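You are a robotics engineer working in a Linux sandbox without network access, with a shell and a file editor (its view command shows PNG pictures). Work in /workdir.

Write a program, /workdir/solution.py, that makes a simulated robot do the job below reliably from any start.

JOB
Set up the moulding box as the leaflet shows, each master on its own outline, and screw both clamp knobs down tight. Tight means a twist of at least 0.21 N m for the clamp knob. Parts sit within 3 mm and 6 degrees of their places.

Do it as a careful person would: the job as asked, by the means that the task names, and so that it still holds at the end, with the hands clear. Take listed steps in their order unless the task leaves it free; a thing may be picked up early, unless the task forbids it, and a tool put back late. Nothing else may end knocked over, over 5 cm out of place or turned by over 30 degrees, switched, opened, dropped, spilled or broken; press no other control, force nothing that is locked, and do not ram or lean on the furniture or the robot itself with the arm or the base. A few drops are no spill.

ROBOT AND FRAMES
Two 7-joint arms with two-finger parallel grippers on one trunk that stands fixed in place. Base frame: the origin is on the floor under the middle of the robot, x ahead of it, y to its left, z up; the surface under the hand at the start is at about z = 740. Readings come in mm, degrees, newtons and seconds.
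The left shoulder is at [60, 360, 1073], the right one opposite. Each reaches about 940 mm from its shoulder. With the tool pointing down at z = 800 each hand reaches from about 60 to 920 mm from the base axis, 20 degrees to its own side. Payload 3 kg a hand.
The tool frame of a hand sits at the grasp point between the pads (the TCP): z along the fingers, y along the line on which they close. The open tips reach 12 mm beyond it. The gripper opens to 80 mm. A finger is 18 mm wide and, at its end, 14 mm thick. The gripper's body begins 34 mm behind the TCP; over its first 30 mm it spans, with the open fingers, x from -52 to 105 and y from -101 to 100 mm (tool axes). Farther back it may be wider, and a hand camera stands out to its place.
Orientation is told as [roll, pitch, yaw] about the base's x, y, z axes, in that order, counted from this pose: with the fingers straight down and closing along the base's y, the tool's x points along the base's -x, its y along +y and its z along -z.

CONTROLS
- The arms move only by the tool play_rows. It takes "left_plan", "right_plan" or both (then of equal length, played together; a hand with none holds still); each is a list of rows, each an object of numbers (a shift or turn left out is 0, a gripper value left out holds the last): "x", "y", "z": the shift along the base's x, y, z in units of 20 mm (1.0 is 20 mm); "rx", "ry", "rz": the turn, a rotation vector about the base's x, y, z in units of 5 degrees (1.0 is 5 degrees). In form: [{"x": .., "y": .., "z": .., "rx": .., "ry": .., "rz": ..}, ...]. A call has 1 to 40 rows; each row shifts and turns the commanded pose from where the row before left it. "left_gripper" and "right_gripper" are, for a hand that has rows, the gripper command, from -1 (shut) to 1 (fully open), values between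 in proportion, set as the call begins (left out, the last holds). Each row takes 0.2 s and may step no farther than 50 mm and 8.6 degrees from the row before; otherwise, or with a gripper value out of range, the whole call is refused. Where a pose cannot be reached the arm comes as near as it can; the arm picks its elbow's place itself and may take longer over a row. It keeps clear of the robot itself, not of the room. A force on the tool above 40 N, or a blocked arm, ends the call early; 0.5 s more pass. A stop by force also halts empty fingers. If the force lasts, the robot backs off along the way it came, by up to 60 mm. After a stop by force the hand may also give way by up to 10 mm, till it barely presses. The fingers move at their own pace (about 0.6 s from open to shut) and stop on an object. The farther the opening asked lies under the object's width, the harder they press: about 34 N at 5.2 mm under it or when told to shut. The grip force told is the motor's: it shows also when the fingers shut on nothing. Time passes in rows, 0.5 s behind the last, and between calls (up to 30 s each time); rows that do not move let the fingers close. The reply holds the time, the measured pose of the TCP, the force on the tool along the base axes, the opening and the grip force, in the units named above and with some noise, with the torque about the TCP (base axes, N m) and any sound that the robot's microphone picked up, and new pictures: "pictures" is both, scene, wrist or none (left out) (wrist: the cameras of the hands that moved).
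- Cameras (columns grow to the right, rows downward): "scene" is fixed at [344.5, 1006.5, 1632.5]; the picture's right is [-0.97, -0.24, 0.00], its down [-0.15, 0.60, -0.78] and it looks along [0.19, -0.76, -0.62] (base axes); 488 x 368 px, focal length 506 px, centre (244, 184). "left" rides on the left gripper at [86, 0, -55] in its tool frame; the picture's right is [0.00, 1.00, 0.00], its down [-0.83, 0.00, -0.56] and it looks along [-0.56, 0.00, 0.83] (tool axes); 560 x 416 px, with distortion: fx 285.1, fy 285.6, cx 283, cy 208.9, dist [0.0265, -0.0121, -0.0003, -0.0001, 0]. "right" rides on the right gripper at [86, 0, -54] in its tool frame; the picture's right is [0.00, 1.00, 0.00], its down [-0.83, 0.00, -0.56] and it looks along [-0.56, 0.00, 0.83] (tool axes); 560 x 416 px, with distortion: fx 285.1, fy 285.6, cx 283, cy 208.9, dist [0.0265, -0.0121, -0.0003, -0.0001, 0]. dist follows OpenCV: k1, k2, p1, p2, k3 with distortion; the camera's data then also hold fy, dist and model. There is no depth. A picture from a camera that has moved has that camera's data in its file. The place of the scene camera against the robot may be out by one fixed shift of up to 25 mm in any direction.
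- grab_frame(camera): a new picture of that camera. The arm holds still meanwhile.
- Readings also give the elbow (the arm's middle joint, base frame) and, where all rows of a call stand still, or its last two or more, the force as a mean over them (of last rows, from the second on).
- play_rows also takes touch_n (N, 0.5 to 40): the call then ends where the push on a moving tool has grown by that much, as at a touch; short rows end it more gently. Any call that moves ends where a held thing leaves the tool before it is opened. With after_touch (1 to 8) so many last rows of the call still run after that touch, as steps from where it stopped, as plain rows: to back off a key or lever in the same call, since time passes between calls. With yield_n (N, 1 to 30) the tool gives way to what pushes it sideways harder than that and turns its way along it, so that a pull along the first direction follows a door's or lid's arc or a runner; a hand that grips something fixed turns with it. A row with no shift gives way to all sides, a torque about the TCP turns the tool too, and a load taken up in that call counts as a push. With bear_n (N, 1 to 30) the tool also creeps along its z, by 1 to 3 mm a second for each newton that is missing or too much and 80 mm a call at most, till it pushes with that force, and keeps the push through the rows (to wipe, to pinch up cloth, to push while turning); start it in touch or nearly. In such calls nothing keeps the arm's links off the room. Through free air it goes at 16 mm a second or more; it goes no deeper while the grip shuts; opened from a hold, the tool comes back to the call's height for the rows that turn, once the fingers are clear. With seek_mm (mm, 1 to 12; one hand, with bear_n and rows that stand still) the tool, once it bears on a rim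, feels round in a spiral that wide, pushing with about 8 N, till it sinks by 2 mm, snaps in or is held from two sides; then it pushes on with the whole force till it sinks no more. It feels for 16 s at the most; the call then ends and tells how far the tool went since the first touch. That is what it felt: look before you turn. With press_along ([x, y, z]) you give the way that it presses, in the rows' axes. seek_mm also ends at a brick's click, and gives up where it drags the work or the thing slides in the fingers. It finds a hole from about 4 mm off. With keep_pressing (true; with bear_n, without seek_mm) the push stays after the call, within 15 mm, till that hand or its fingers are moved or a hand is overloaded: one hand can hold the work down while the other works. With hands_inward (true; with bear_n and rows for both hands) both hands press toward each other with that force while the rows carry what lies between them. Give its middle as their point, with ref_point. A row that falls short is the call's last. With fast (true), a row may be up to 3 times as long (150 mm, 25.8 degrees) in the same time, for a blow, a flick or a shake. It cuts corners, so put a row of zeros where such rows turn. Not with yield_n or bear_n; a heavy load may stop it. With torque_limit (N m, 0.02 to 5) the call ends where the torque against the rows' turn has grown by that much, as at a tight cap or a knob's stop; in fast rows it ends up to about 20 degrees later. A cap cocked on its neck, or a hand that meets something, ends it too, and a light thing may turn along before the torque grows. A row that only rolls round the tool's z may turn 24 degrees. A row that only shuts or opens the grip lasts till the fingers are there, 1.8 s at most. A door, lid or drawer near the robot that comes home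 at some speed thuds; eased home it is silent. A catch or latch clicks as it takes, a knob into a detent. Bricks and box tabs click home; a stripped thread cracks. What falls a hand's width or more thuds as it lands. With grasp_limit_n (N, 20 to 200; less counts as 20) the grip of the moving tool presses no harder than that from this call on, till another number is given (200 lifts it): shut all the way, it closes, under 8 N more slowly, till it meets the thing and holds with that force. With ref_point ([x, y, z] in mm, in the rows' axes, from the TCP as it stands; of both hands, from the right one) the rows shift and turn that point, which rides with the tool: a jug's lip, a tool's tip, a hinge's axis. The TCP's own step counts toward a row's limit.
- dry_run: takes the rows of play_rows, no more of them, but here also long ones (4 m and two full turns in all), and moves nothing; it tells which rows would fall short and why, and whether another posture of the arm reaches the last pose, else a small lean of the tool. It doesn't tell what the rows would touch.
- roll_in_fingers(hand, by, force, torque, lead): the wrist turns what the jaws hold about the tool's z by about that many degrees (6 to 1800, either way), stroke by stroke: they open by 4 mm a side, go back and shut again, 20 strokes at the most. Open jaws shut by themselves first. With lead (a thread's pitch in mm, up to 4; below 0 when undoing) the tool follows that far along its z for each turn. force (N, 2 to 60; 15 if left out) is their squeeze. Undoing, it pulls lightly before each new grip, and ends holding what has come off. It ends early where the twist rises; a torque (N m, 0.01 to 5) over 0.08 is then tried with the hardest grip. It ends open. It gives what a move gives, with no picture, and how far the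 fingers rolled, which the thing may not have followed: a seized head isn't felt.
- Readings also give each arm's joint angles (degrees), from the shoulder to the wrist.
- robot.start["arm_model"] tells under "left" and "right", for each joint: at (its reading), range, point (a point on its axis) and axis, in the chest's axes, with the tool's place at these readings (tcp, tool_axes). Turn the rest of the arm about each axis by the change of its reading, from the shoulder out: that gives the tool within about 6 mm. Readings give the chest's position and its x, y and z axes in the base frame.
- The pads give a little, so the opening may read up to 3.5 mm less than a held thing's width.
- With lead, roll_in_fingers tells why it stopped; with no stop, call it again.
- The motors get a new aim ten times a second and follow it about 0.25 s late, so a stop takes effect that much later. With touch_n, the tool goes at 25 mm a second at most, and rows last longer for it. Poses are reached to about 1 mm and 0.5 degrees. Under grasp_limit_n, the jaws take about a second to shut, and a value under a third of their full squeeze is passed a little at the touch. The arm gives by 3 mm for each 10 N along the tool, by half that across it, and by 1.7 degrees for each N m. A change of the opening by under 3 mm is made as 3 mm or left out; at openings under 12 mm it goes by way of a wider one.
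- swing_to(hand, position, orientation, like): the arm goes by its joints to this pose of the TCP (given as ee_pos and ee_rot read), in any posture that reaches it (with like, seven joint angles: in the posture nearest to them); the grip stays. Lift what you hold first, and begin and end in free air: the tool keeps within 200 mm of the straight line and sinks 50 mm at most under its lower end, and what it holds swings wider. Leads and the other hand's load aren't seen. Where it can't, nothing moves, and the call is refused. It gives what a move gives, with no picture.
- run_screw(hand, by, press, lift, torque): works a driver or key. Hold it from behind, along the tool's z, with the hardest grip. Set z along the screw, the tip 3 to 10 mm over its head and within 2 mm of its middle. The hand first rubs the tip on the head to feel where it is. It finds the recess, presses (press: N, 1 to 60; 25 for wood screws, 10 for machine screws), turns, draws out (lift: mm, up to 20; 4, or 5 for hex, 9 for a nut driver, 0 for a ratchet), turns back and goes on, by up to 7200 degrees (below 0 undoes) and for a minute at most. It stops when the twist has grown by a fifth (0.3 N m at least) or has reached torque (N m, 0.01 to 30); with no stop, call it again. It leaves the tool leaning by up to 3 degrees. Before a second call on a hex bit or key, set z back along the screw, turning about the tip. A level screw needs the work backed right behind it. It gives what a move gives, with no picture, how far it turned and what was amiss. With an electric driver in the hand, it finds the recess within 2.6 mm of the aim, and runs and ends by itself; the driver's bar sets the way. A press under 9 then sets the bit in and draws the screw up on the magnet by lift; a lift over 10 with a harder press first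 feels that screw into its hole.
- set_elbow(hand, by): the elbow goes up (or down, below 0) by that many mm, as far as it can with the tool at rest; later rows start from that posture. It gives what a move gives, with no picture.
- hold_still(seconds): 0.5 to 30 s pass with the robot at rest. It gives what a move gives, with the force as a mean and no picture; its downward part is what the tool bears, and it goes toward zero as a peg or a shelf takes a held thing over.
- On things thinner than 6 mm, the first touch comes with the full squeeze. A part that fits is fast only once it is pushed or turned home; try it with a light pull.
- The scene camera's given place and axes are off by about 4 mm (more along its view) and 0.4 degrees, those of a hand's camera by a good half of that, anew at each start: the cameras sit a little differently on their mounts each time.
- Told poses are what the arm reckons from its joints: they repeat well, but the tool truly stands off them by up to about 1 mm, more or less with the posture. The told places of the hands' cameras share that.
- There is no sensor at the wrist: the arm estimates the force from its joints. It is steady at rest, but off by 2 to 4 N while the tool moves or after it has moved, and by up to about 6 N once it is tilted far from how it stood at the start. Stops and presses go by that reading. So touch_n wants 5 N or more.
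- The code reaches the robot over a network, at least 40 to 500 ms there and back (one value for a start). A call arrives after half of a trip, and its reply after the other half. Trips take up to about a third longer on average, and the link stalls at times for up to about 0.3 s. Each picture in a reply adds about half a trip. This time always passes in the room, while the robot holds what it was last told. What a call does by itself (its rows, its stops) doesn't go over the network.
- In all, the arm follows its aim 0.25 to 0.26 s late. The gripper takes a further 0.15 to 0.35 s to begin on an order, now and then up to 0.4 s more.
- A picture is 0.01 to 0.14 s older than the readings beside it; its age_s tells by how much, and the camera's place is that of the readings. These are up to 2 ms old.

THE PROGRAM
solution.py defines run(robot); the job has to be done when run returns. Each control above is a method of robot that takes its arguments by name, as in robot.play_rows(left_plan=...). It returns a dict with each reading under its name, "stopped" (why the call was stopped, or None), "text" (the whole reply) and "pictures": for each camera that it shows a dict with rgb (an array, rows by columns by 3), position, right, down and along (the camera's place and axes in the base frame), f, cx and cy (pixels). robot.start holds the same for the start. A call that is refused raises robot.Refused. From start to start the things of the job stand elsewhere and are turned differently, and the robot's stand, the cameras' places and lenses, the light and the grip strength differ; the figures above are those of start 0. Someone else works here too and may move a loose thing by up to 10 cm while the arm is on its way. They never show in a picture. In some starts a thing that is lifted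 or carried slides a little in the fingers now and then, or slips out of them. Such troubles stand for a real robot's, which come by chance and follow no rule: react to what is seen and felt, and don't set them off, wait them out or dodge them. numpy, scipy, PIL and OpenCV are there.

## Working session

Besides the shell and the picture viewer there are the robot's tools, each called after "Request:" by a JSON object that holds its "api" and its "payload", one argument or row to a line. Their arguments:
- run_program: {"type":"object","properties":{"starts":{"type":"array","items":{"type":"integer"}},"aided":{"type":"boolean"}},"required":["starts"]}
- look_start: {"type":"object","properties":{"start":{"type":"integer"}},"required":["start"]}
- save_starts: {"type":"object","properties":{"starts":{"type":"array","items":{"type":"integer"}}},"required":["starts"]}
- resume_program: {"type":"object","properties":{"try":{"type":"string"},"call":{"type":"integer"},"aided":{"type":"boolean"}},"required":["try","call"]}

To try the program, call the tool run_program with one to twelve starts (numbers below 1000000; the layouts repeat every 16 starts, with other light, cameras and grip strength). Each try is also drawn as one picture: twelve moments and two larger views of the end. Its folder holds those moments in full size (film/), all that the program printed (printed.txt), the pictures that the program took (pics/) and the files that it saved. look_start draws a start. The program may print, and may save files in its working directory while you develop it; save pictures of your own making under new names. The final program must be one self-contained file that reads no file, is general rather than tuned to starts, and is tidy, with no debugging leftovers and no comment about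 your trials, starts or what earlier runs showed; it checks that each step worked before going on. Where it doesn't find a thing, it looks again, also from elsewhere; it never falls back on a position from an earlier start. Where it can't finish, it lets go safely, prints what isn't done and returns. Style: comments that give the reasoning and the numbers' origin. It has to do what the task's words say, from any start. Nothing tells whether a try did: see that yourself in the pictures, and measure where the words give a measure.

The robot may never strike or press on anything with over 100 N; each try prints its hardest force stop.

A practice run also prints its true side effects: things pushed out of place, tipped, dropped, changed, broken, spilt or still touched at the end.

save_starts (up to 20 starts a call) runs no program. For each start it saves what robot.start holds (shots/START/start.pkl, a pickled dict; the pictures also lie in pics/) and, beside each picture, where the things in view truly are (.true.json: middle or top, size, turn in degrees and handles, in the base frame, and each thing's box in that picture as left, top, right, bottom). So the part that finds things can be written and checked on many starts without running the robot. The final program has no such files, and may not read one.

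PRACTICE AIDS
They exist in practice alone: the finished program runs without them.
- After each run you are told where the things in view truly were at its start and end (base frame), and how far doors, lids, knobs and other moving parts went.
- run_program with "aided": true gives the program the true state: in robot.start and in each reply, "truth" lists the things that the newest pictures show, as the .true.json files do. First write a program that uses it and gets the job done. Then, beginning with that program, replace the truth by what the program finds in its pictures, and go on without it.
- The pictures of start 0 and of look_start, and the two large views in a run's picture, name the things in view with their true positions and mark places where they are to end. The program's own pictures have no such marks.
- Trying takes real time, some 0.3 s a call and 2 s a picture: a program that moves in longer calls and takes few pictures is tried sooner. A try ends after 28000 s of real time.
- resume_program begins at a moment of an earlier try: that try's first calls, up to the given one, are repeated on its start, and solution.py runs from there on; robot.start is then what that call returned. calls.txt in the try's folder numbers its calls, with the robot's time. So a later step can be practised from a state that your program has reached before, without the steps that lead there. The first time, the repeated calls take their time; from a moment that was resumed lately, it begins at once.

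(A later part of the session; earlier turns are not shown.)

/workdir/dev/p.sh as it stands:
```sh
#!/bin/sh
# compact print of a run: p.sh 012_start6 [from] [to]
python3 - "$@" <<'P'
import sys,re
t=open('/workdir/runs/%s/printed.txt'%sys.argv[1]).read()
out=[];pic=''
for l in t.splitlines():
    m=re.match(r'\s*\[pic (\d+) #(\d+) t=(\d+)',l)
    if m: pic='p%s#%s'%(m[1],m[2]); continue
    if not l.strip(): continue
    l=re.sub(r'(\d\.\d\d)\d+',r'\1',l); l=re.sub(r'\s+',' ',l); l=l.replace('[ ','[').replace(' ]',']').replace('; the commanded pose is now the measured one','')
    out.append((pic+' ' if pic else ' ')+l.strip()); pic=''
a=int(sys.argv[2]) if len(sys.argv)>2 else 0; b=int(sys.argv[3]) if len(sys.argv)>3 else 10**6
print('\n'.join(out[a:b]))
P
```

```bash
cd /workdir/dev; export OMP_NUM_THREADS=1; cat t12.py; python3 t12.py load 14_210:10,11,12 14_208:46; grep -n -A1 "^#3[3-9] \|^#4[0-2] " ../runs/014_start210/replies.txt | cut -c1-420
```

```text
# overlay sheet: t12.py all|load|none RUN:idx,idx RUN:idx ...
from v import *
import sys
ims=[]
for a in sys.argv[2:]:
  run,ids=a.split(':'); L=load(run)
  for i in map(int,ids.split(',')):
    e=L[i]; v=lview(e)
    items=[(BY[e['load'][0]],e['tool']@e['load'][1])] if e['load'] and sys.argv[1]!='none' else []
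    if sys.argv[1]=='all' and e['board'] is not None: items+=[(BY[a],p) for a,p in e['loose']]+[(BOARD,e['board']),(POSTS,e['board'])]+[(BY[a],e['board']@p) for a,p in e['placed']]
    im=draw(v,items); cv2.putText(im,run+':'+str(i),(5,20),0,.7,(255,0,255),2); ims.append(im)
sheet(ims,3,'/tmp/a.png')
55:#33 grab_frame {'camera': 'left'}
56:#34 play_rows {'left_plan': 2}
57-    t: 67.5 | left_ee_pos: [542.5, 47.7, 789.7] | left_ee_rot: [0.2, 0.0, -37.7] | left_ft_force: [1.9, -0.2, 1.3] | left_ft_torque: [0.23, 0.1, 0.28] | left_width: 41.0 | left_grasp_force: 0.0 | left_joint angles: [26.5, 31.8, 6.0, 120.8, -7.3, 27.7, 0.4] | left joints allow a turn about the tool's z of: [240.0, -160.0]
58:#35 play_rows {'left_plan': 12, 'touch_n': 8}
59-    t: 70.4 | left_ee_pos: [542.3, 47.3, 753.1] | left_ee_rot: [0.2, 0.1, -38.2] | left_ft_force: [1.8, 0.0, 0.3] | left_ft_torque: [0.01, 0.25, 0.21] | left_width: 41.0 | left_grasp_force: 0.1 | left_joint angles: [27.1, 36.9, 5.3, 119.1, -8.2, 24.4, 0.5] | left joints allow a turn about the tool's z of: [240.0, -160.0]
60:#36 play_rows {'left_plan': 1, 'left_gripper': -1.0}
61-    t: 71.6 | left_ee_pos: [542.3, 47.3, 753.0] | left_ee_rot: [0.2, 0.0, -38.2] | left_ft_force: [2.2, 0.2, 0.5] | left_mean force: [2.11, 0.22, 0.54] | left_ft_torque: [0.0, 0.28, 0.21] | left_width: 27.8 | left_grasp_force: 45.1 | left_joint angles: [27.1, 36.9, 5.3, 119.1, -8.2, 24.3, 0.5] | left joints allow a turn about the tool's z of: [240.0, -160.0]
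62:#37 play_rows {'left_plan': 3}
63-    t: 72.8 | left_ee_pos: [542.4, 47.9, 783.4] | left_ee_rot: [0.2, 0.1, -38.2] | left_ft_force: [1.2, -0.1, -1.7] | left_ft_torque: [0.0, 0.11, 0.07] | left_width: 27.8 | left_grasp_force: 45.2 | left_joint angles: [26.4, 32.7, 6.0, 120.5, -7.6, 27.2, 0.0] | left joints allow a turn about the tool's z of: [240.0, -160.0]
64:#38 play_rows {'left_plan': 9}
65-    t: 75.2 | left_ee_pos: [696.8, 26.1, 850.7] | left_ee_rot: [-0.1, -0.3, -89.8] | left_ft_force: [1.5, 0.4, -1.0] | left_ft_torque: [0.03, 0.13, -0.05] | left_width: 27.8 | left_grasp_force: 45.4 | left_joint angles: [14.9, 46.4, 16.1, 84.2, -14.5, 51.4, -54.4] | left joints allow a turn about the tool's z of: [170.0, -200.0]
66:#39 grab_frame {'camera': 'left'}
67:#40 set_elbow {'hand': 'left', 'by': 300}
68-    t: 76.7 | left_ee_pos: [696.6, 26.4, 850.4] | left_ee_rot: [0.0, -0.3, -90.2] | left_ft_force: [1.8, 0.8, -1.5] | left_ft_torque: [-0.05, 0.15, -0.03] | left_width: 27.8 | left_grasp_force: 45.0 | left_joint angles: [14.9, 46.3, 16.2, 84.3, -14.6, 51.3, -54.8] | left hand out of reach, approached as far as the arm can: row 1
69:#41 play_rows {'left_plan': 2}
70-    t: 77.7 | left_ee_pos: [696.8, 25.6, 814.2] | left_ee_rot: [0.2, -0.8, -87.2] | left_ft_force: [1.6, -0.4, -0.5] | left_ft_torque: [0.01, 0.24, 0.24] | left_width: 27.2 | left_grasp_force: 44.9 | left_joint angles: [15.6, 49.8, 15.0, 83.9, -14.7, 47.7, -51.8] | left joints allow a turn about the tool's z of: [170.0, -200.0]
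71:#42 grab_frame {'camera': 'left'}
72-#43 play_rows {'right_plan': 1}
```

View /tmp/a.png

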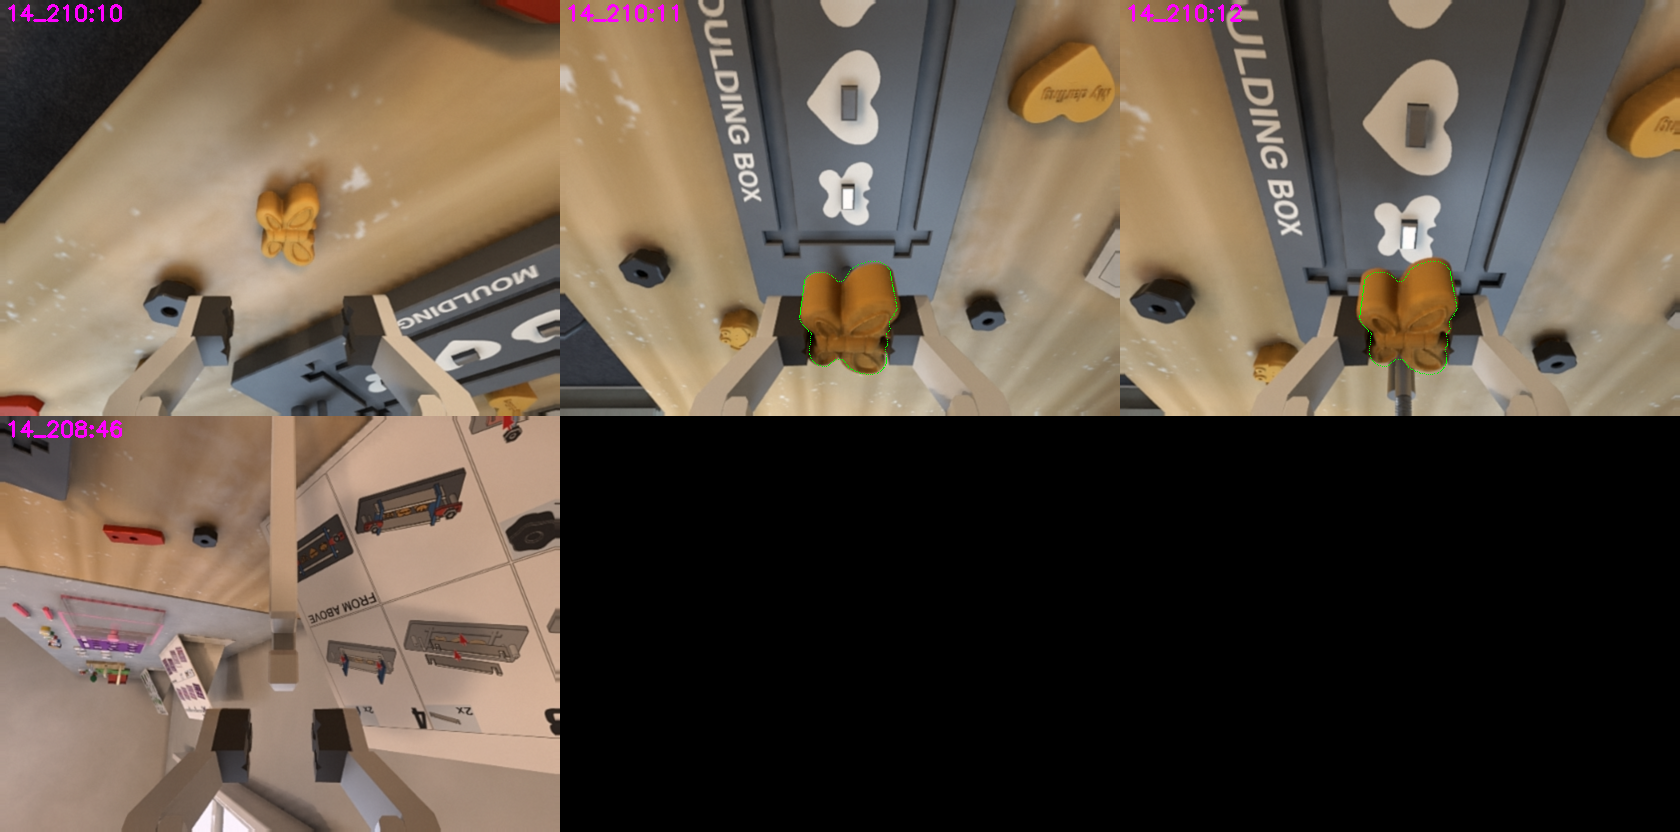

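```bash
cd /workdir; dev/p.sh 014_start208 125 | cut -c1-170; grep -n -B1 "stopped" runs/014_start208/replies.txt | grep -i -B1 "force" | grep -v "touch" | grep -i "40\|over" | cut -c1-100 | head; grep -o "stopped[^|]*" runs/014_start208/replies.txt | sort | uniq -c
```

```text
 Trouble: the long wall is no longer where it was.
p70#252 guess long wall [779. 55. 845.] tilt 90 [0.85 0.71 2383.82]
 guess long wall [662. -27. 762.] tilt 0 [0.53 0.44 570.11]
 guess long wall [673. 43. 762.] tilt 0 [0.38 0.31 900.87]
p73#260 [779.5 55. 845.1] tilt 90 [0.89 0.8 1561.98] 0.4
 [779.5 55. 845.] tilt 90 [0.89 0.81 1514.01] 0.81
 [779.5 55. 845.] tilt 90 [0.89 0.81 1512.92] 0.81
 examined long wall [779.5 55. 845.] tilt 90 -175 [0.89 0.81 1512.92] support 0.0
 detour long wall 23.3 direct inf
p74#264 take long wall left cost 23.3 lean 40 [-0.6 0.9 0.2] [-0.3 -0. -0.1] [0.81 0. 581.14]
 Trouble: the long wall is no longer where it was.
p77#273 guess long wall [662. -29. 762.] tilt 0 [0.47 0.39 572.56]
 guess long wall [773. 47. 845.] tilt 90 [0.4 0.34 2438.52]
 guess long wall [673. 42. 762.] tilt 0 [0.35 0.28 878.56]
p80#285 [654.1 -38.2 762.] tilt 180 [0.5 0.34 909.6] 0.34
 [827.8 110.7 762.] tilt 0 [0.44 0.38 1150.96] 0.38
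 [646.9 -46.1 759.9] tilt 154 [0.62 0.48 1440.07] 0.44
 examined long wall [646.9 -46.1 759.9] tilt 154 80 [0.62 0.48 1440.07] support 0.0
 detour long wall inf direct inf
 Trouble: no hand can get at the long wall.
 Not done: one long wall is not in place.
 Not done: one end wall is not in place.
 Not done: one end wall is not in place.
 Not done: one clamp strap is not in place.
 Not done: one clamp strap is not in place.
 Not done: one clamp knob is not in place.
 Not done: one clamp knob is not in place.
 real 764 cpu 142
118:    t: 125.0 | right_ee_pos: [620.0, 48.6, 771.7] | right_ee_rot: [-0.4, -0.1, 83.6] | right_ft_
150:    t: 154.9 | right_ee_pos: [606.6, 2.4, 779.9] | right_ee_rot: [-0.2, 20.2, 89.3] | right_ft_f
223:    t: 244.2 | left_ee_pos: [799.5, 244.6, 805.0] | left_ee_rot: [-0.2, 0.3, -95.0] | left_ft_fo
274:    t: 303.5 | left_ee_pos: [573.7, 29.7, 790.9] | left_ee_rot: [-0.2, -0.5, -98.6] | left_ft_fo
303:    t: 342.1 | left_ee_pos: [769.8, 49.3, 916.7] | left_ee_rot: [-0.6, 60.1, -150.0] | left_ft_f
      1 stopped in row 10 (left hand): the force on the tool changed by as much as was asked; the commanded pose now lies on the row's line, as far along as the tool got
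      1 stopped in row 3 (left hand): the held thing left the tool; the commanded pose is now the measured one
      1 stopped in row 4 (right hand): the force on the tool changed by as much as was asked; the commanded pose now lies on the row's line, as far along as the tool got
      1 stopped in row 5 (left hand): it sank and bears again, or is held from two sides; the commanded pose is now the measured one
      2 stopped in row 5 (right hand): it sank and bears again, or is held from two sides; the commanded pose is now the measured one
      1 stopped in row 5 (right hand): the force on the tool changed by as much as was asked; the commanded pose now lies on the row's line, as far along as the tool got
      1 stopped in row 5 (right hand): the force on the tool passed its limit at 40 N (the readings are from after the stop); the commanded pose is now the measured one
      1 stopped in row 6 (left hand): the force on the tool changed by as much as was asked; the commanded pose now lies on the row's line, as far along as the tool got
```

```bash
cd /workdir; dev/p.sh 014_start211 | grep -n -A45 SABOTAGE | cut -c1-170 | head -120
```

```text
75: SABOTAGE ('end wall', 'board')
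76- Trouble: the end wall slipped out of the fingers.
77-p33#134 guess end wall [542. 74. 768.] tilt 94 [0.94 0.91 859.46]
78-p36#142 [546.8 65.9 762.] tilt 0 [0.37 0.32 882.38] 0.32
79- [541.9 74.3 768.4] tilt 94 [0.92 0.89 1466.] 0.82
80- [541.9 74.3 768.4] tilt 94 [0.92 0.89 1497.8] 0.82
81- examined end wall [541.9 74.3 768.4] tilt 94 40 [0.92 0.89 1497.8] support 0.0
82- detour end wall 33.9 direct inf
83-p37#145 take end wall left cost 33.9 lean 40 [-0. 0.1 -0.1] [-0.9 0.5 -0.1] [0.95 0.93 663.75]
84- width 43.3 for 44.0 26.8 [-0.1 -0.2 -0.3]
85-p38#152 firm [-0.4 0.2 -0.5] [-0. 0.7 0.1] [0.93 0.93 1032.64] 43.3
86- slid [-0.4 0.2 -0.5] [-0. 0.8 0.1] [0.93 0.93 1033.42] 43.3
87- set down end wall [612.5 -148.2 795.5] [0.5 -0.4 0.5] tilt 90
88-p41#167 [610.9 -148.5 795.2] tilt 90 [0.97 0.91 1065.06] 0.46
89- [610.9 -148.5 795.] tilt 90 [0.97 0.91 1068.43] 0.91
90- [610.9 -148.5 795.] tilt 90 [0.97 0.91 1066.54] 0.91
91- examined end wall [610.9 -148.5 795.] tilt 90 -144 [0.97 0.91 1066.54] support 0.0
92-p42#172 take end wall left cost 3.6 lean 0 [0.7 -0.2 0.] [-0. -0. 0.3] [0.89 0.88 459.92]
93- width 9.4 for 10.0 27.2 [0.5 0. -0.4]
94-p43#179 firm [-0.5 0. -0.3] [0.4 0. -0.1] [0.92 0.92 304.81] 9.4
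95- slid [-0.4 0. -0.5] [0.5 0.2 -0.1] [0.92 0.92 306.71] 9.4
96- board [-0.4 -0.06 -1.59] [-0. 0. 0.19] [0.63 0.56 2781.86]
97-p44#182 firm [-0.5 0.1 -0.3] [0.3 0.1 -0.1] [0.9 0.9 306.73] 9.4
98- slid [0.6 0.1 0.7] [0.4 0.5 -0.1] [0.86 0.86 315.67] 9.4
99- board [-0.81 0.14 0.38] [-0. 0. 0.17] [0.58 0.53 2228.83]
100- stopped [0.44 -0.55 14.68] high 14.5
101- RUB 0 [-2.36 -4.15 13.58] high 13.4 None
102- RUB 3.5 [-3.96 -3.55 13.98] high 13.8 None
103- RUB -7 [-2.36 -4.55 13.08] high 12.9 None
104- RUB 0 [5.84 1.75 11.48] high 11.3 None
105-p45#192 firm [0.3 0.2 0.1] [0. 0.5 -0.1] [0.9 0.9 311.11] 9.4
106- slid [0.8 0.1 0.7] [0.2 5.3 -0.1] [0.94 0.94 313.23] 9.4
107- board [-0.58 -0.96 0.37] [-0. 0. -0.39] [0.56 0.43 2857.31]
108-p46#195 firm [0. 0.2 0.5] [-0.2 0.3 -0.1] [0.91 0.91 310.28] 9.4
109- slid [0.7 0.1 0.7] [0.2 4.6 -0.1] [0.88 0.88 313.14] 9.4
110- board [0.08 0.2 0.14] [0. -0. 0.01] [0.56 0.51 2244.49]
111- stopped [0.88 -0.28 11.24] high 12.3
112- RUB 0 [5.48 -2.68 9.14] high 10.2 None
113- RUB 3.5 [4.18 -1.98 9.34] high 10.4 None
114- RUB -7 [6.48 -2.78 8.44] high 9.5 None
115- RUB 0 [0.18 0.42 -1.46] high -0.4 stopped in row 5 (left hand): it sank and bears again, or is held from two sides
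116-p47#205 board [-0.26 -0.94 0.01] [0. -0. -0.01] [0.56 0.46 2377.55]
117- placed end wall [0.74 -0.01 -0.76] [-0.2 0. -0.3] [0.91 0.9 357.33]
118- detour end wall 18.5 direct inf
119-p48#210 take end wall right cost 18.5 lean 50 [-0.1 -0.4 0.2] [-0.8 0.4 0.1] [0.97 0.97 630.5]
120- width 9.9 for 10.0 27.7 [0.1 0.7 0.4]
```

```bash
cd /workdir; grep -n -B8 -A4 "passed its limit" runs/014_start208/replies.txt | cut -c1-330; dev/p.sh 014_start208 26 50 | cut -c1-170; dev/p.sh 014_start211 120 175| cut -c1-170
```

```text
110-#64 play_rows {'right_plan': 2}
111-    t: 120.4 | right_ee_pos: [620.6, 52.7, 813.7] | right_ee_rot: [-0.1, 0.0, 80.9] | right_ft_force: [0.2, -0.5, -0.3] | right_ft_torque: [0.26, -0.3, 0.13] | right_width: 31.3 | right_grasp_force: 43.0 | right_joint angles: [29.7, 45.2, 7.8, 90.9, -8.1, 44.4, -39.9] | right joints allow a turn about the tool's z of: [190.0
112-#65 grab_frame {'camera': 'right'}
113-#66 play_rows {'right_plan': 3}
114-    t: 122.2 | right_ee_pos: [620.0, 48.8, 789.3] | right_ee_rot: [-0.4, -0.1, 83.1] | right_ft_force: [0.2, 0.5, -0.3] | right_ft_torque: [-0.07, -0.14, 0.33] | right_width: 31.0 | right_grasp_force: 43.7 | right_joint angles: [29.3, 47.4, 7.9, 91.3, -9.0, 41.7, -41.7] | right joints allow a turn about the tool's z of: [190
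115-#67 play_rows {'right_plan': 3}
116-    t: 123.4 | right_ee_pos: [620.0, 48.8, 779.7] | right_ee_rot: [-0.4, -0.1, 83.6] | right_ft_force: [0.5, 0.1, 0.7] | right_ft_torque: [0.1, -0.13, 0.17] | right_width: 31.0 | right_grasp_force: 43.0 | right_joint angles: [29.3, 48.5, 7.9, 90.9, -9.3, 41.0, -42.0] | right joints allow a turn about the tool's z of: [190.0,
117-#68 play_rows {'right_plan': 5, 'touch_n': 8}
118:    t: 125.0 | right_ee_pos: [620.0, 48.6, 771.7] | right_ee_rot: [-0.4, -0.1, 83.6] | right_ft_force: [0.0, -0.1, 0.9] | right_ft_torque: [-0.15, 0.2, 0.18] | right_width: 31.0 | right_grasp_force: 43.2 | right_joint angles: [29.4, 49.4, 7.8, 90.5, -9.4, 40.4, -42.0] | right joints allow a turn about the tool's z of: [190.0
119-#69 play_rows {'right_plan': 1, 'right_gripper': -0.025000000000000022}
120-    t: 126.8 | right_ee_pos: [620.0, 48.6, 771.7] | right_ee_rot: [-0.4, -0.1, 83.6] | right_ft_force: [1.0, 0.5, 0.1] | right_mean force: [1.23, 0.35, 0.14] | right_ft_torque: [-0.02, -0.08, -0.03] | right_width: 39.1 | right_grasp_force: 0.1 | right_joint angles: [29.4, 49.4, 7.8, 90.5, -9.4, 40.4, -42.0] | right joints al
121-#70 play_rows {'right_plan': 5}
122-    t: 128.4 | right_ee_pos: [620.0, 48.2, 826.5] | right_ee_rot: [-0.3, -0.1, 83.6] | right_ft_force: [1.0, -1.2, -1.6] | right_ft_torque: [0.16, -0.06, -0.14] | right_width: 39.1 | right_grasp_force: 0.0 | right_joint angles: [28.6, 43.3, 8.8, 92.4, -8.8, 44.7, -42.3] | right joints allow a turn about the tool's z of: [190
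 RUB 0 [-0.4 -1.86 0.23] high 0.2 stopped in row 5 (right hand): it sank and bears again, or is held from two sides
p14#54 board [-1.24 -1.66 0.33] [0. -0. -0.22] [0.89 0.71 2161.03]
 placed butterfly master [0.75 0.61 0.46] [0.5 -0.5 -0.3] [0.92 0.91 362.]
p15#57 take frog master right cost 6.3 lean 0 [1. 0.5 0.] [0. 0. 0.6] [0.8 0.79 331.87]
 width 31.6 for 32.7 43.0 [-0. 0. -1.2]
p16#63 firm [-0.1 1. 0.1] [-0.1 -0.1 0.5] [0.74 0.74 203.1] 31.6
 slid [-1.1 1. 0.9] [-0.2 -1.9 0.9] [0.78 0.78 205.89] 31.6
 board [-0.19 0.25 -0.33] [0. 0. 0.04] [0.9 0.72 2351.25]
p17#65 firm [-4.5 0.9 -0.4] [-0.2 0.3 3.] [0.73 0.73 192.84] 31.3
 slid [-5.3 1. 0.2] [-0.4 -0.5 2.9] [0.75 0.75 193.76] 31.3
 board [0.12 0.3 0.28] [-0. -0. 0.02] [0.7 0.61 2423.76]
 stopped [0.1 -0.2 -0.06] high -0.1
p18#71 board [-1.81 0.37 -0.08] [0. 0. 0.55] [0.77 0.63 2397.89]
 placed frog master [-0.37 0.45 0.38] [-1.2 -0.6 -0.3] [0.88 0.88 357.5]
p19#74 take heart master right cost 15.9 lean 20 [-0. 2.2 0.] [0. 0. 0.3] [0.8 0.77 323.12]
 width 35.4 for 36.3 43.3 [0.4 -0.8 0.7]
p20#81 firm [2.9 0.4 -0.7] [0. 0. -2.] [0.94 0.94 351.75] 35.4
 slid [3. 0.4 -0.8] [0. 0.6 -2.] [0.94 0.94 361.77] 35.4
 board [0.44 0.33 0.27] [-0. 0. -0.08] [0.92 0.72 2201.76]
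p21#83 firm [3.1 0.3 -0.9] [0.1 -0.2 -1.3] [0.8 0.72 352.18] 35.4
 slid [3.2 0.3 -0.9] [0.2 -2.1 -0.9] [0.83 0.74 338.96] 35.4
 board [-0.11 0.1 0.1] [-0. -0. 0.15] [0.8 0.63 2611.05]
 stopped [0.5 -1.12 5.05] high 3.9
 RUB 0 [0.9 -1.62 1.55] high 0.4 stopped in row 5 (right hand): it sank and bears again, or is held from two sides
p49#217 firm [-0.7 -0.2 0.1] [-0. 0. -0.2] [0.94 0.94 346.54] 9.9
 slid [-1.1 -0.1 -0.5] [-0.1 -0.8 -0.3] [0.94 0.94 348.89] 9.9
 set down end wall [642.5 -117.9 763.1] [0.5 0.1 1.1] tilt 0
p50#226 take end wall left cost 4.7 lean 0 [-0.7 -0.1 0.] [-0. 0. 0.3] [0.89 0.82 460.94]
 width 9.4 for 10.0 26.9 [-0.5 0.8 -0.5]
p51#233 firm [1.3 0. 0.4] [0.1 0.4 -0.1] [0.9 0.9 313.64] 9.4
 slid [1.2 0.2 1.7] [0. 3.9 -0.2] [0.93 0.93 314.29] 9.4
 board [0.86 -0.32 -0.71] [-0. -0. -0.33] [0.68 0.58 2793.26]
p52#235 firm [1.3 0.1 0.4] [0.1 0.5 -0.1] [0.91 0.91 313.44] 9.4
 slid [1.3 0.1 1.2] [0.1 3.5 -0.1] [0.92 0.92 312.69] 9.4
 board [0.18 -0.17 -0.24] [-0. 0. 0.05] [0.6 0.5 2342.6]
 stopped [1.04 -0.36 14.64] high 14.6
 RUB 0 [0.14 -4.96 12.04] high 12.0 None
 RUB 3.5 [-0.26 -4.66 12.24] high 12.2 None
 RUB -7 [2.14 -5.36 11.04] high 11.0 None
 RUB 0 [-0.86 -4.16 10.94] high 10.9 None
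p53#245 firm [2.5 1. 0.4] [-0.4 0.1 -1.] [0.73 0.72 320.35] 9.5
 slid [3.2 0.6 3.] [-1.1 10.4 -0.5] [0.94 0.93 327.82] 9.5
 board [-1.84 1.43 0.53] [0. -0. 0.48] [0.46 0.41 2830.3]
 Trouble: the board is no longer where it was.
p56#251 find board [632.2 178. 740.] -116.6 [0.54 0.44 6606.93]
p59#257 find board [632.3 178. 740.] -116.6 [0.52 0.43 6521.63]
p62#264 find board [632.2 178. 740.] -116.6 [0.53 0.43 6551.06]
p65#271 find board [632.4 177.9 740.] -116.5 [0.53 0.43 6504.13]
p68#278 find board [632.1 178.1 740.] -116.6 [0.52 0.43 6490.35]
p71#285 find board [632.3 178.2 740.] -116.6 [0.53 0.43 6504.12]
p74#292 find board [632.1 178. 740.] -116.5 [0.52 0.43 6476.95]
p77#299 find board [632.2 177.9 740.] -116.5 [0.54 0.43 6481.9]
p80#307 find board [632.2 177.9 740.] -116.5 [0.53 0.43 6495.14]
p83#313 find board [632.4 178. 740.] -116.5 [0.52 0.42 6522.68]
p86#320 find board [632.1 177.9 740.] -116.6 [0.53 0.43 6474.35]
p89#327 find board [632.2 177.9 740.] -116.5 [0.52 0.42 6508.99]
p92#334 find board [632.2 178.2 740.] -116.6 [0.51 0.4 6537.16]
p95#341 find board [632.2 178.1 740.] -116.6 [0.5 0.4 6548.16]
p96#343 firm [0.8 -0. 0.5] [1. 0.3 -0.2] [0.82 0.78 328.11] 9.4
 slid [0.9 -0.4 2.3] [1.2 3.6 0.2] [0.94 0.93 308.66] 9.4
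 set down end wall [733.3 453.1 763.6] [1. 1. 1.4] tilt 1
 Not done: one end wall is not in place.
 Not done: one clamp strap is not in place.
 Not done: one clamp strap is not in place.
 Not done: one clamp knob is not in place.
 Not done: one clamp knob is not in place.
 real 1599 cpu 267
```

```bash
cd /workdir/dev; export OMP_NUM_THREADS=1; python3 t12.py none 14_211:31,34,43,44,46,47,53,54,55
```

```text
(no output)
```

View /tmp/a.png

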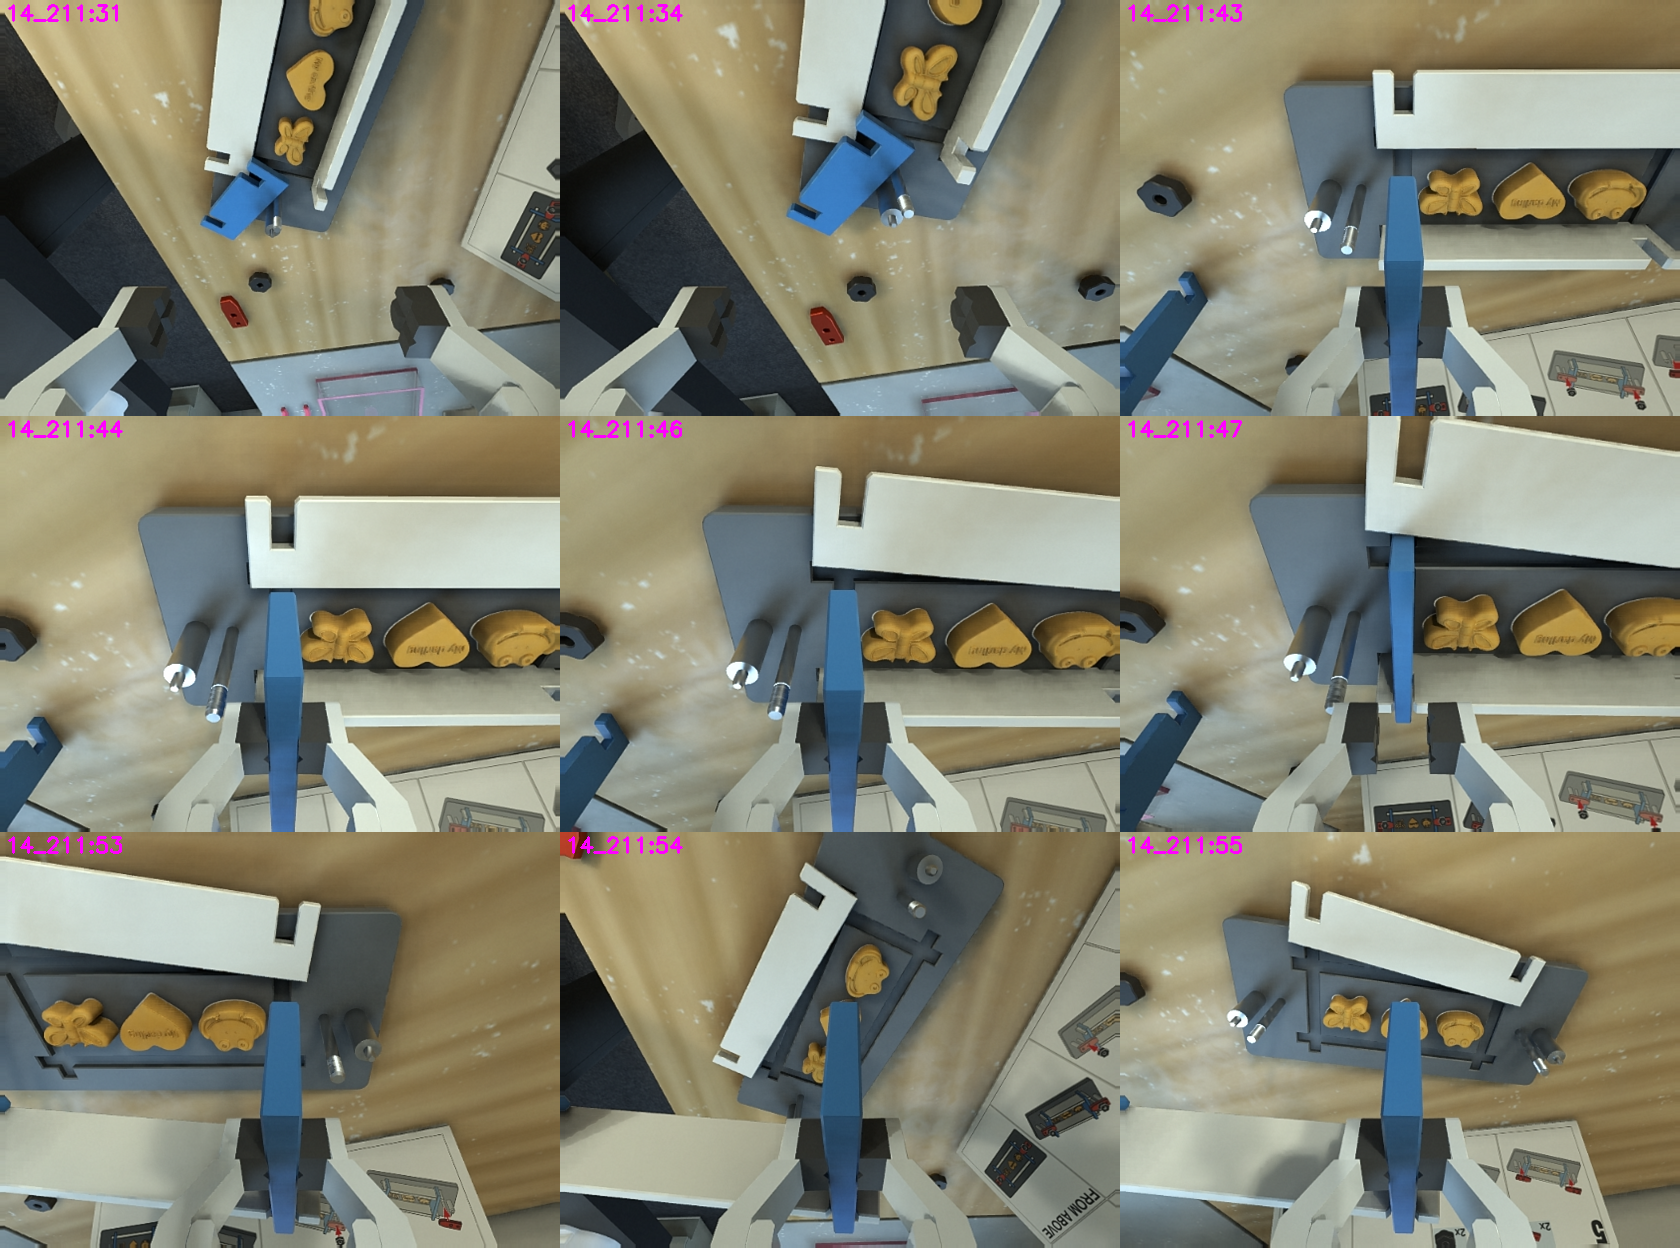

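```bash
cd /workdir; dev/p.sh 014_start212 | grep -v "firm \|slid \|^ board\|#[0-9]* board\|calibrate\|found 0\|^ \[" | cut -c1-150 | head -230
```

```text
p3#10 find board [722.5 139.4 740.] -86.1 [0.73 0.56 4475.33]
p10#33 take frog master left cost 12.5 lean 10 [1.8 0.8 -0.] [0. -0. 0.6] [0.84 0.84 363.96]
 width 38.1 for 38.5 28.0 [-0. -0. -1.3]
 SABOTAGE ('frog', 'board')
 Trouble: the frog master slipped out of the fingers.
p13#49 guess frog master [694. 175. 767.] tilt 3 [0.92 0.92 556.63]
p16#57 [694. 174.7 748.2] tilt 0 [0. 0. 20.] 0.0
 examined frog master [693.7 175.3 767.3] tilt 1 -84 [0.94 0.94 862.27] support 0.0
 detour frog master 18.1 direct inf
p17#60 take frog master left cost 18.1 lean 0 [-0. -0.4 0.2] [0.3 0.1 0.] [0.91 0.9 274.72]
 width 42.3 for 43.6 28.0 [0.1 -0.8 -0.7]
 set down frog master [539.9 181.7 747.8] [-0.1 -0.2 -0.4] tilt 0
p19#73 take frog master left cost 6.0 lean 0 [-1.6 0.3 -0.] [0. 0. -0.4] [0.83 0.82 332.88]
 width 32.1 for 32.7 28.0 [1.2 -0.3 0.3]
 Trouble: the frog master slipped out of the fingers.
p22#86 guess frog master [568. 175. 749.] tilt 178 [0.84 0.8 568.68]
p25#93 [567.9 175.2 748.9] tilt 179 [0.89 0.79 746.16] 0.39
 examined frog master [568.1 175.2 748.3] tilt 180 91 [0.87 0.76 758.2] support 0.0
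p26#97 take heart master right cost 13.1 lean 20 [-0.3 -0.4 0.] [0. -0. 0.2] [0.85 0.84 301.2]
 width 43.5 for 44.4 28.3 [0.4 0.2 0.2]
 SABOTAGE ('heart', 'board')
 Trouble: the heart master slipped out of the fingers.
p29#114 guess heart master [761. 118. 772.] tilt 90 [0.95 0.95 478.8]
 guess heart master [761. 122. 754.] tilt 90 [0.4 0.3 233.05]
p32#122 [762.4 121.6 754.1] tilt 90 [0.31 0.19 296.52] 0.06
 examined heart master [760.6 118.5 773.] tilt 90 -141 [0.95 0.94 662.98] support 0.0
 detour heart master 26.2 direct inf
p33#126 take heart master left cost 26.2 lean 30 [-0.7 0.8 0.2] [0.3 -0.1 0.6] [0.96 0.96 458.82]
 width 37.8 for 39.1 27.9 [0.8 1.1 0.2]
 set down heart master [570.7 -178.1 750.7] [0.6 -0.1 -0.4] tilt 10
p37#147 [572.7 -178. 748.8] tilt 0 [0.86 0.79 847.05] 0.75
 examined heart master [572.6 -178. 748.8] tilt 0 150 [0.87 0.8 856.52] support 0.0
p38#153 take heart master left cost 7.8 lean 0 [0.7 0.9 0.] [0. 0. -0.2] [0.93 0.93 384.37]
 width 36.9 for 37.7 28.2 [-0.2 0.3 -0.9]
 Trouble: the heart master slipped out of the fingers.
p41#167 guess heart master [608. -176. 749.] tilt 0 [0.88 0.84 538.61]
 guess heart master [537. -43. 742.] tilt 73 [0.49 0.24 187.97]
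p44#177 [608.8 -176.3 748.8] tilt 0 [0.88 0.82 860.09] 0.78
 examined heart master [608.8 -176.3 748.8] tilt 0 156 [0.88 0.82 858.71] support 0.0
p45#183 take heart master left cost 8.2 lean 0 [0.9 0.8 0.] [0. 0. 0.9] [0.93 0.93 378.42]
 width 36.9 for 37.7 27.5 [-0.2 0.1 0.4]
 stopped [-0.06 0.28 1.78] high 0.3
 placed heart master [-0.21 1.02 1.45] [0.7 0.3 -0.8] [0.91 0.91 372.41]
 detour butterfly master 15.8 direct inf
p49#201 take butterfly master right cost 15.8 lean 0 [0.2 1.1 0.] [0. 0. -5.6] [0.14 0. 375.84]
 Trouble: the butterfly master is no longer where it was.
p52#209 guess butterfly master [871. -262. 748.] tilt 1 [0.83 0.82 596.78]
p55#216 [870.7 -262. 748.] tilt 0 [0.81 0.78 953.72] 0.78
 examined butterfly master [870.7 -262. 748.] tilt 0 34 [0.81 0.78 949.84] support 0.0
 detour frog master 31.5 direct inf
p56#221 take frog master left cost 31.5 lean 55 [-0.7 0.4 -0.1] [0. 0. 0.5] [0.91 0.75 260.25]
 Trouble: the fingers met something at the frog master.
p59#232 guess frog master [568. 174. 748.] tilt 0 [0.8 0.74 551.07]
p62#240 [568.8 175.2 748.3] tilt 0 [0.64 0.57 901.97] 0.17
 examined frog master [568.3 175.4 748.3] tilt 180 91 [0.85 0.75 760.71] support 0.0
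 detour butterfly master 19.6 direct inf
p63#245 take butterfly master right cost 19.6 lean 15 [0.9 0.2 0.] [0. -0. 0.5] [0.76 0.73 376.45]
 width 27.6 for 40.3 28.2 [0.4 -0.9 0.2]
 Trouble: the fingers did not close on the butterfly master as they should.
p66#257 guess butterfly master [860. -263. 747.] tilt 3 [0.84 0.82 583.29]
p69#264 [860.2 -262.8 748.] tilt 0 [0.75 0.74 905.52] 0.74
 examined butterfly master [860.2 -262.8 748.] tilt 0 -1 [0.75 0.74 905.28] support 0.0
 detour frog master 31.6 direct inf
p70#270 take frog master left cost 31.6 lean 55 [-0.9 0.2 0.1] [0. -0. -0.4] [0.9 0.74 263.11]
 width 37.8 for 38.8 27.8 [-1.2 0.3 0.5]
 set down frog master [630.3 -147.1 758.8] [0.3 0.9 0.1] tilt 90
p74#292 [633.8 -146. 758.4] tilt 92 [0.87 0.82 703.29] 0.41
 examined frog master [633.9 -146.1 758.5] tilt 90 -162 [0.85 0.8 720.7] support 0.0
 detour butterfly master 18.2 direct inf
p75#296 take butterfly master right cost 18.2 lean 10 [0.5 0.3 0.] [0. -0. 0.1] [0.76 0.73 374.97]
 width 27.9 for 33.7 28.1 [-0.3 0.5 -0.9]
 Trouble: the fingers did not close on the butterfly master as they should.
p78#308 guess butterfly master [859. -262. 748.] tilt 0 [0.84 0.81 596.09]
p81#316 [859.2 -262. 748.] tilt 0 [0.81 0.76 919.45] 0.76
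 examined butterfly master [859.2 -262. 748.] tilt 0 12 [0.81 0.77 919.49] support 0.0
 detour frog master 21.7 direct inf
p82#320 take frog master right cost 21.7 lean 55 [0.5 0.8 0.1] [-0.1 -0.1 -0.5] [0.69 0.69 259.58]
 width 36.9 for 37.7 27.6 [-0.9 -0.7 -0.6]
 set down frog master [629.6 -117.7 752.] [-0.4 0.3 0.6] tilt 10
p86#340 [632.4 -113.7 748.3] tilt 0 [0.81 0.79 891.12] 0.79
 examined frog master [632.4 -113.7 748.3] tilt 0 -90 [0.82 0.79 893.31] support 0.0
p87#345 take frog master left cost 7.1 lean 0 [1. 1.4 -0.] [0. -0. 0.2] [0.81 0.77 328.87]
 width 32.1 for 32.7 27.8 [0.1 -0.2 -0.6]
 stopped [-0.27 -0.5 0.39] high 1.1
 RUB 0 [-5.87 0.9 -0.01] high 0.7 None
 placed frog master [-0.89 -0.06 -0.24] [-0.7 -0.4 -0.3] [0.92 0.85 343.42]
 detour butterfly master 18.0 direct inf
p91#365 take butterfly master right cost 18.0 lean 10 [1. -0.1 0.] [-0. -0. 0.6] [0.83 0.74 369.39]
 width 27.6 for 34.5 28.0 [0.4 -0.1 -0.3]
 Trouble: the fingers did not close on the butterfly master as they should.
p94#377 guess butterfly master [857. -264. 748.] tilt 1 [0.83 0.82 583.6]
p97#384 [856.9 -263.4 748.] tilt 0 [0.77 0.74 895.87] 0.74
 examined butterfly master [856.9 -263.4 748.] tilt 0 -2 [0.77 0.74 890.66] support 0.0
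 detour butterfly master 17.5 direct inf
p98#387 take butterfly master right cost 17.5 lean 10 [0.5 -0. 0.] [-0. 0. 0.] [0.75 0.7 378.75]
 width 27.6 for 39.4 27.7 [0.9 -0. 0.5]
 Trouble: the fingers did not close on the butterfly master as they should.
p101#400 guess butterfly master [854. -264. 748.] tilt 2 [0.83 0.8 621.73]
p104#408 [854.6 -263.7 748.] tilt 0 [0.82 0.78 957.43] 0.78
 examined butterfly master [854.6 -263.7 748.] tilt 0 29 [0.82 0.78 959.52] support 0.0
 detour butterfly master 18.3 direct inf
p105#411 take butterfly master right cost 18.3 lean 10 [0.8 -0.4 0.] [-0. -0. 0.4] [0.83 0.73 376.55]
 width 42.9 for 43.6 27.9 [-0.2 -0.6 -0.5]
 set down butterfly master [630. -148. 747.4] [0. -0. -0.6] tilt 0
p107#425 take butterfly master left cost 8.4 lean 0 [-0.6 1.6 0.] [0. -0. -0.6] [0.86 0.85 389.83]
 width 27.9 for 28.8 28.1 [0.4 -0.2 -0.5]
 stopped [-0.07 0.49 4.68] high 6.4
 RUB 0 [-1.27 0.99 0.78] high 2.5 stopped in row 5 (left hand): it sank and bears again, or is held from two sides
 RUB 0 [-3.17 1.59 1.08] high 2.8 stopped in row 5 (left hand): it sank and bears again, or is held from two sides
 stopped [0.84 -0.13 5.42] high 7.0
 RUB 0 [-3.36 0.47 0.82] high 2.4 stopped in row 5 (left hand): it sank and bears again, or is held from two sides
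 RUB 0 [-7.96 0.47 0.82] high 2.4 stopped in row 5 (left hand): it sank and bears again, or is held from two sides
 Trouble: the butterfly master does not go in.
 set down butterfly master [540.6 181.2 749.3] [0.6 -0.8 1.3] tilt 0
p113#459 take butterfly master left cost 6.1 lean 0 [0.1 0.1 0.] [0. -0. 0.3] [0.85 0.79 394.3]
 width 27.9 for 28.8 27.7 [0.3 -0.1 -0.1]
 Trouble: the board is no longer where it was.
 set down butterfly master [540. 182.7 748.4] [-0. 0.8 0.4] tilt 0
p119#480 take butterfly master left cost 6.9 lean 0 [-0.2 -0.7 0.] [0. -0. -0.] [0.87 0.8 394.48]
 width 27.9 for 28.8 27.7 [0.3 -0.4 -0.]
 stopped [0.34 0.28 5.75] high 8.9
 RUB 0 [-0.36 1.68 1.45] high 4.6 stopped in row 5 (left hand): it sank and bears again, or is held from two sides
 RUB 0 [-0.96 -2.72 1.15] high 4.3 stopped in row 5 (left hand): it sank and bears again, or is held from two sides
 placed butterfly master [0.45 -0.8 0.31] [0.2 0. 0.2] [0.88 0.88 382.75]
p123#499 take long wall left cost 4.3 lean 0 [-4.2 -2.1 -0.] [-0. -0. -1.4] [0.41 0.3 760.65]
 Trouble: the long wall is no longer where it was.
p126#508 guess long wall [655. 90. 762.] tilt 0 [0.34 0.16 926.26]
p129#516 [653.2 75.1 762.] tilt 0 [0.38 0.22 1019.15] 0.22
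 examined long wall [655.9 75.9 745.7] tilt 18 -89 [0.48 0.45 937.05] support 0.0
p136#538 guess long wall [798. 467. 762.] tilt 0 [0.95 0.69 588.26]
 guess long wall [654. 89. 762.] tilt 0 [0.3 0.24 842.]
p139#547 [798.3 467.2 762.] tilt 0 [0.96 0.82 1766.77] 0.82
 examined long wall [798.3 467.2 762.] tilt 0 69 [0.96 0.82 1764.13] support 0.0
p140#551 take long wall left cost 2.5 lean 0 [0.7 0. 0.] [0. 0. -0.] [0.95 0.88 791.9]
 width 9.9 for 10.0 28.2 [0.4 -0.1 0.2]
 stopped [-0.39 -0.39 -4.15] high -0.0
 placed long wall [0.21 -0.45 0.39] [0.1 -0.4 -0.] [0.93 0.87 755.33]
p144#568 take long wall left cost 4.4 lean 0 [0.1 -0.2 0.] [0. 0. -0.] [0.95 0.91 799.47]
 width 9.9 for 10.0 28.2 [-0.2 0.7 -0.6]
 stopped [0.42 -0.05 2.14] high 1.5
 RUB 0 [-4.08 2.65 0.14] high -0.5 stopped in row 5 (left hand): it sank and bears again, or is held from two sides
 placed long wall [-0.74 0.65 0.71] [-0. -0.3 0.] [0.94 0.86 750.52]
p148#586 take end wall left cost 4.2 lean 0 [0.6 0.2 0.] [0. 0. 0.] [0.96 0.91 539.36]
 width 9.3 for 10.0 28.1 [0.1 0.2 0.7]
 stopped [-0.27 -0.65 1.11] high -0.4
 placed end wall [0.38 -0.18 0.01] [-0.2 -0. -0.1] [0.9 0.78 515.82]
p152#603 take end wall left cost 4.0 lean 0 [0.5 0.4 -0.] [0. 0. -0.1] [0.96 0.82 454.91]
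 width 9.3 for 10.0 27.7 [0.3 0.3 -0.2]
 stopped [-0.22 0.19 0.06] high -0.0
 placed end wall [-0.03 0.24 -0.13] [-0.3 0.3 -0.] [0.9 0.89 427.89]
p156#620 take clamp strap left cost 2.6 lean 0 [0.7 0.9 -0.] [0. 0. 0.3] [0.95 0.95 377.22]
 width 25.2 for 26.0 28.2 [0.3 0.1 -1.2]
 stopped [-0.13 0.44 0.53] high -0.0
 placed clamp strap [0.36 -0.45 -1.16] [-0. 0.5 0.4] [0.93 0.93 376.59]
p160#639 take clamp strap left cost 4.3 lean 0 [1.3 0.6 -0.] [-0. -0. 0.3] [0.92 0.92 401.17]
 width 25.2 for 26.0 28.2 [0.9 -0.3 0.6]
 stopped [0.82 -0.45 -0.3] high 0.0
 placed clamp strap [-0.07 0.59 -0.25] [0.1 0.4 -0.] [0.92 0.92 395.99]
p164#657 take clamp knob left cost 2.3 lean 0 [1.5 1. 0.] [-0. -0. -0.4] [0.89 0.85 279.88]
 width 31.2 for 32.0 27.4 [0.1 -0.7 -1.]
 SABOTAGE ('knob', 'tumble')
 Trouble: the clamp knob slipped out of the fingers.
p167#674 guess clamp knob [436. -119. 748.] tilt 0 [0.3 0.18 513.08]
 guess clamp knob [436. -162. 749.] tilt 0 [0.27 0.13 491.21]
 guess clamp knob [437. 61. 748.] tilt 0 [0.25 0.14 483.48]
p170#681 [433.3 -139.8 748.5] tilt 0 [0.26 0.14 663.12] 0.14
 examined clamp knob [433.2 -118. 748.5] tilt 0 28 [0.32 0.17 650.82] support 0.0
p173#688 [435.7 -142.1 748.5] tilt 0 [0.22 0.1 628.74] 0.1
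 examined clamp knob [432.4 -162.3 748.5] tilt 0 29 [0.29 0.17 636.08] support 0.0
p176#696 [436.1 39.9 748.5] tilt 0 [0.2 0.1 643.52] 0.1
 examined clamp knob [435.6 60. 748.5] tilt 0 33 [0.2 0.1 643.73] support 0.0
p183#718 guess clamp knob [731. 69. 756.] tilt 90 [0.62 0.58 87.53]
 guess clamp knob [579. -104. 748.] tilt 0 [0.57 0.49 323.12]
 guess clamp knob [1003. -333. 754.] tilt 111 [0.47 0.45 133.71]
 guess clamp knob [1015. -337. 755.] tilt 90 [0.39 0.28 127.84]
 guess clamp knob [997. -65. 749.] tilt 0 [0.36 0.2 452.27]
 guess clamp knob [679. 270. 792.] tilt 19 [0.23 0.21 464.54]
p186#725 [733.8 66.7 749.6] tilt 58 [0.53 0.43 86.59] 0.24
 examined clamp knob [733.5 70. 755.6] tilt 90 129 [0.36 0.34 119.19] support 0.0
p189#735 [578.5 -109.9 744.7] tilt 1 [0.94 0.92 649.52] 0.14
 examined clamp knob [578.7 -109.7 748.5] tilt 180 136 [0.92 0.89 652.43] support 0.0
p190#739 take clamp knob right cost 6.5 lean 0 [0.8 -0.2 0.] [0. -0. -1.6] [0.86 0.83 278.81]
 width 31.5 for 32.0 28.2 [0.5 -1.2 1.]
 stopped [0.55 -0.57 0.51] high -0.1
 placed clamp knob [0.05 -1.02 1.52] [0.3 0.1 0.7] [0.85 0.79 289.29]
 rolled 1050.0 [-0.75 -0.11 -4.12] None
 rolled 900.0 [-0.65 0.29 -7.32] None
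 rolled 234.0 [-1.05 -0.81 -8.52] the twist at the wrist rose to the torque asked for
 detour clamp knob 30.9 direct inf
p195#770 take clamp knob right cost 30.9 lean 30 [-0.1 0.3 0.8] [0.2 -0. 0.1] [0.94 0.91 345.6]
 width 30.9 for 32.0 27.8 [0.3 -0.3 -0.]
 set down clamp knob [569.8 -118.4 757.1] [-0.2 -0.4 0.6] tilt 94
p199#789 [568.9 -118.7 757.1] tilt 91 [0.87 0.81 690.5] 0.4
 examined clamp knob [569.3 -118.6 756.] tilt 90 -121 [0.73 0.65 673.78] support 0.0
 detour clamp knob 16.2 direct inf
p200#792 take clamp knob right cost 16.2 lean 50 [-0.6 -0.4 0.1] [0.1 0.1 1.] [0.83 0.73 239.97]
 width 30.9 for 32.0 28.0 [0.3 0.8 0.2]
 set down clamp knob [570.3 -118.5 750.] [0.3 -0.5 0.1] tilt 10
p204#811 [566.9 -120.3 748.5] tilt 0 [0.84 0.82 661.95] 0.82
 examined clamp knob [566.9 -120.3 748.5] tilt 0 13 [0.84 0.83 659.34] support 0.0
p205#816 take clamp knob left cost 2.7 lean 0 [1. 0.9 0.] [-0. 0. -0.2] [0.86 0.82 284.73]
 width 31.5 for 32.0 28.1 [0.3 0.6 0.9]
 stopped [-1.05 0.28 -0.14] high -0.2
 placed clamp knob [-0.15 1.16 0.9] [-0.2 -0.8 3.] [0.88 0.81 307.53]
 rolled 1040.0 [-1.06 0.47 -4.25] None
 rolled 900.0 [-0.76 0.77 -7.75] None
 rolled 235.0 [-1.26 0.67 -9.55] the twist at the wrist rose to the torque asked for
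p212#847 placed clamp knob [-0.51 0.44 -0.16] [-0.4 -0.5 -15.8] [0.88 0.81 694.91]
 placed clamp knob [-0.18 0.15 -0.04] [-0.2 -0.5 42.6] [0.94 0.92 617.96]
 placed clamp strap [0.12 0.13 0.02] [0.6 -0.1 0.5] [0.93 0.92 566.91]
 placed clamp strap [-0.54 0.57 0.08] [-0.9 -0. -0.3] [0.93 0.93 570.61]
 placed end wall [-0.03 -0.21 -0.39] [-0.2 -0. 0.2] [0.92 0.89 589.2]
 placed end wall [-0.23 0.14 -0.2] [-0.4 -0.2 0.1] [0.94 0.9 629.26]
 placed long wall [0.09 -0.23 0.36] [-0. 0. 0.] [0.95 0.9 812.71]
 placed long wall [-0.08 -0.12 0.32] [-0.5 0. -0.1] [0.94 0.91 1058.07]
 placed butterfly master [0.11 -0.27 0.62] [-0. 0.5 0.4] [0.87 0.86 588.24]
 placed heart master [0.23 0.2 0.89] [-0. 0.1 0.5] [0.89 0.86 601.47]
 placed frog master [0.16 0.25 -0.3] [0. -0.8 -0.7] [0.82 0.79 514.36]
 real 2475 cpu 344
```

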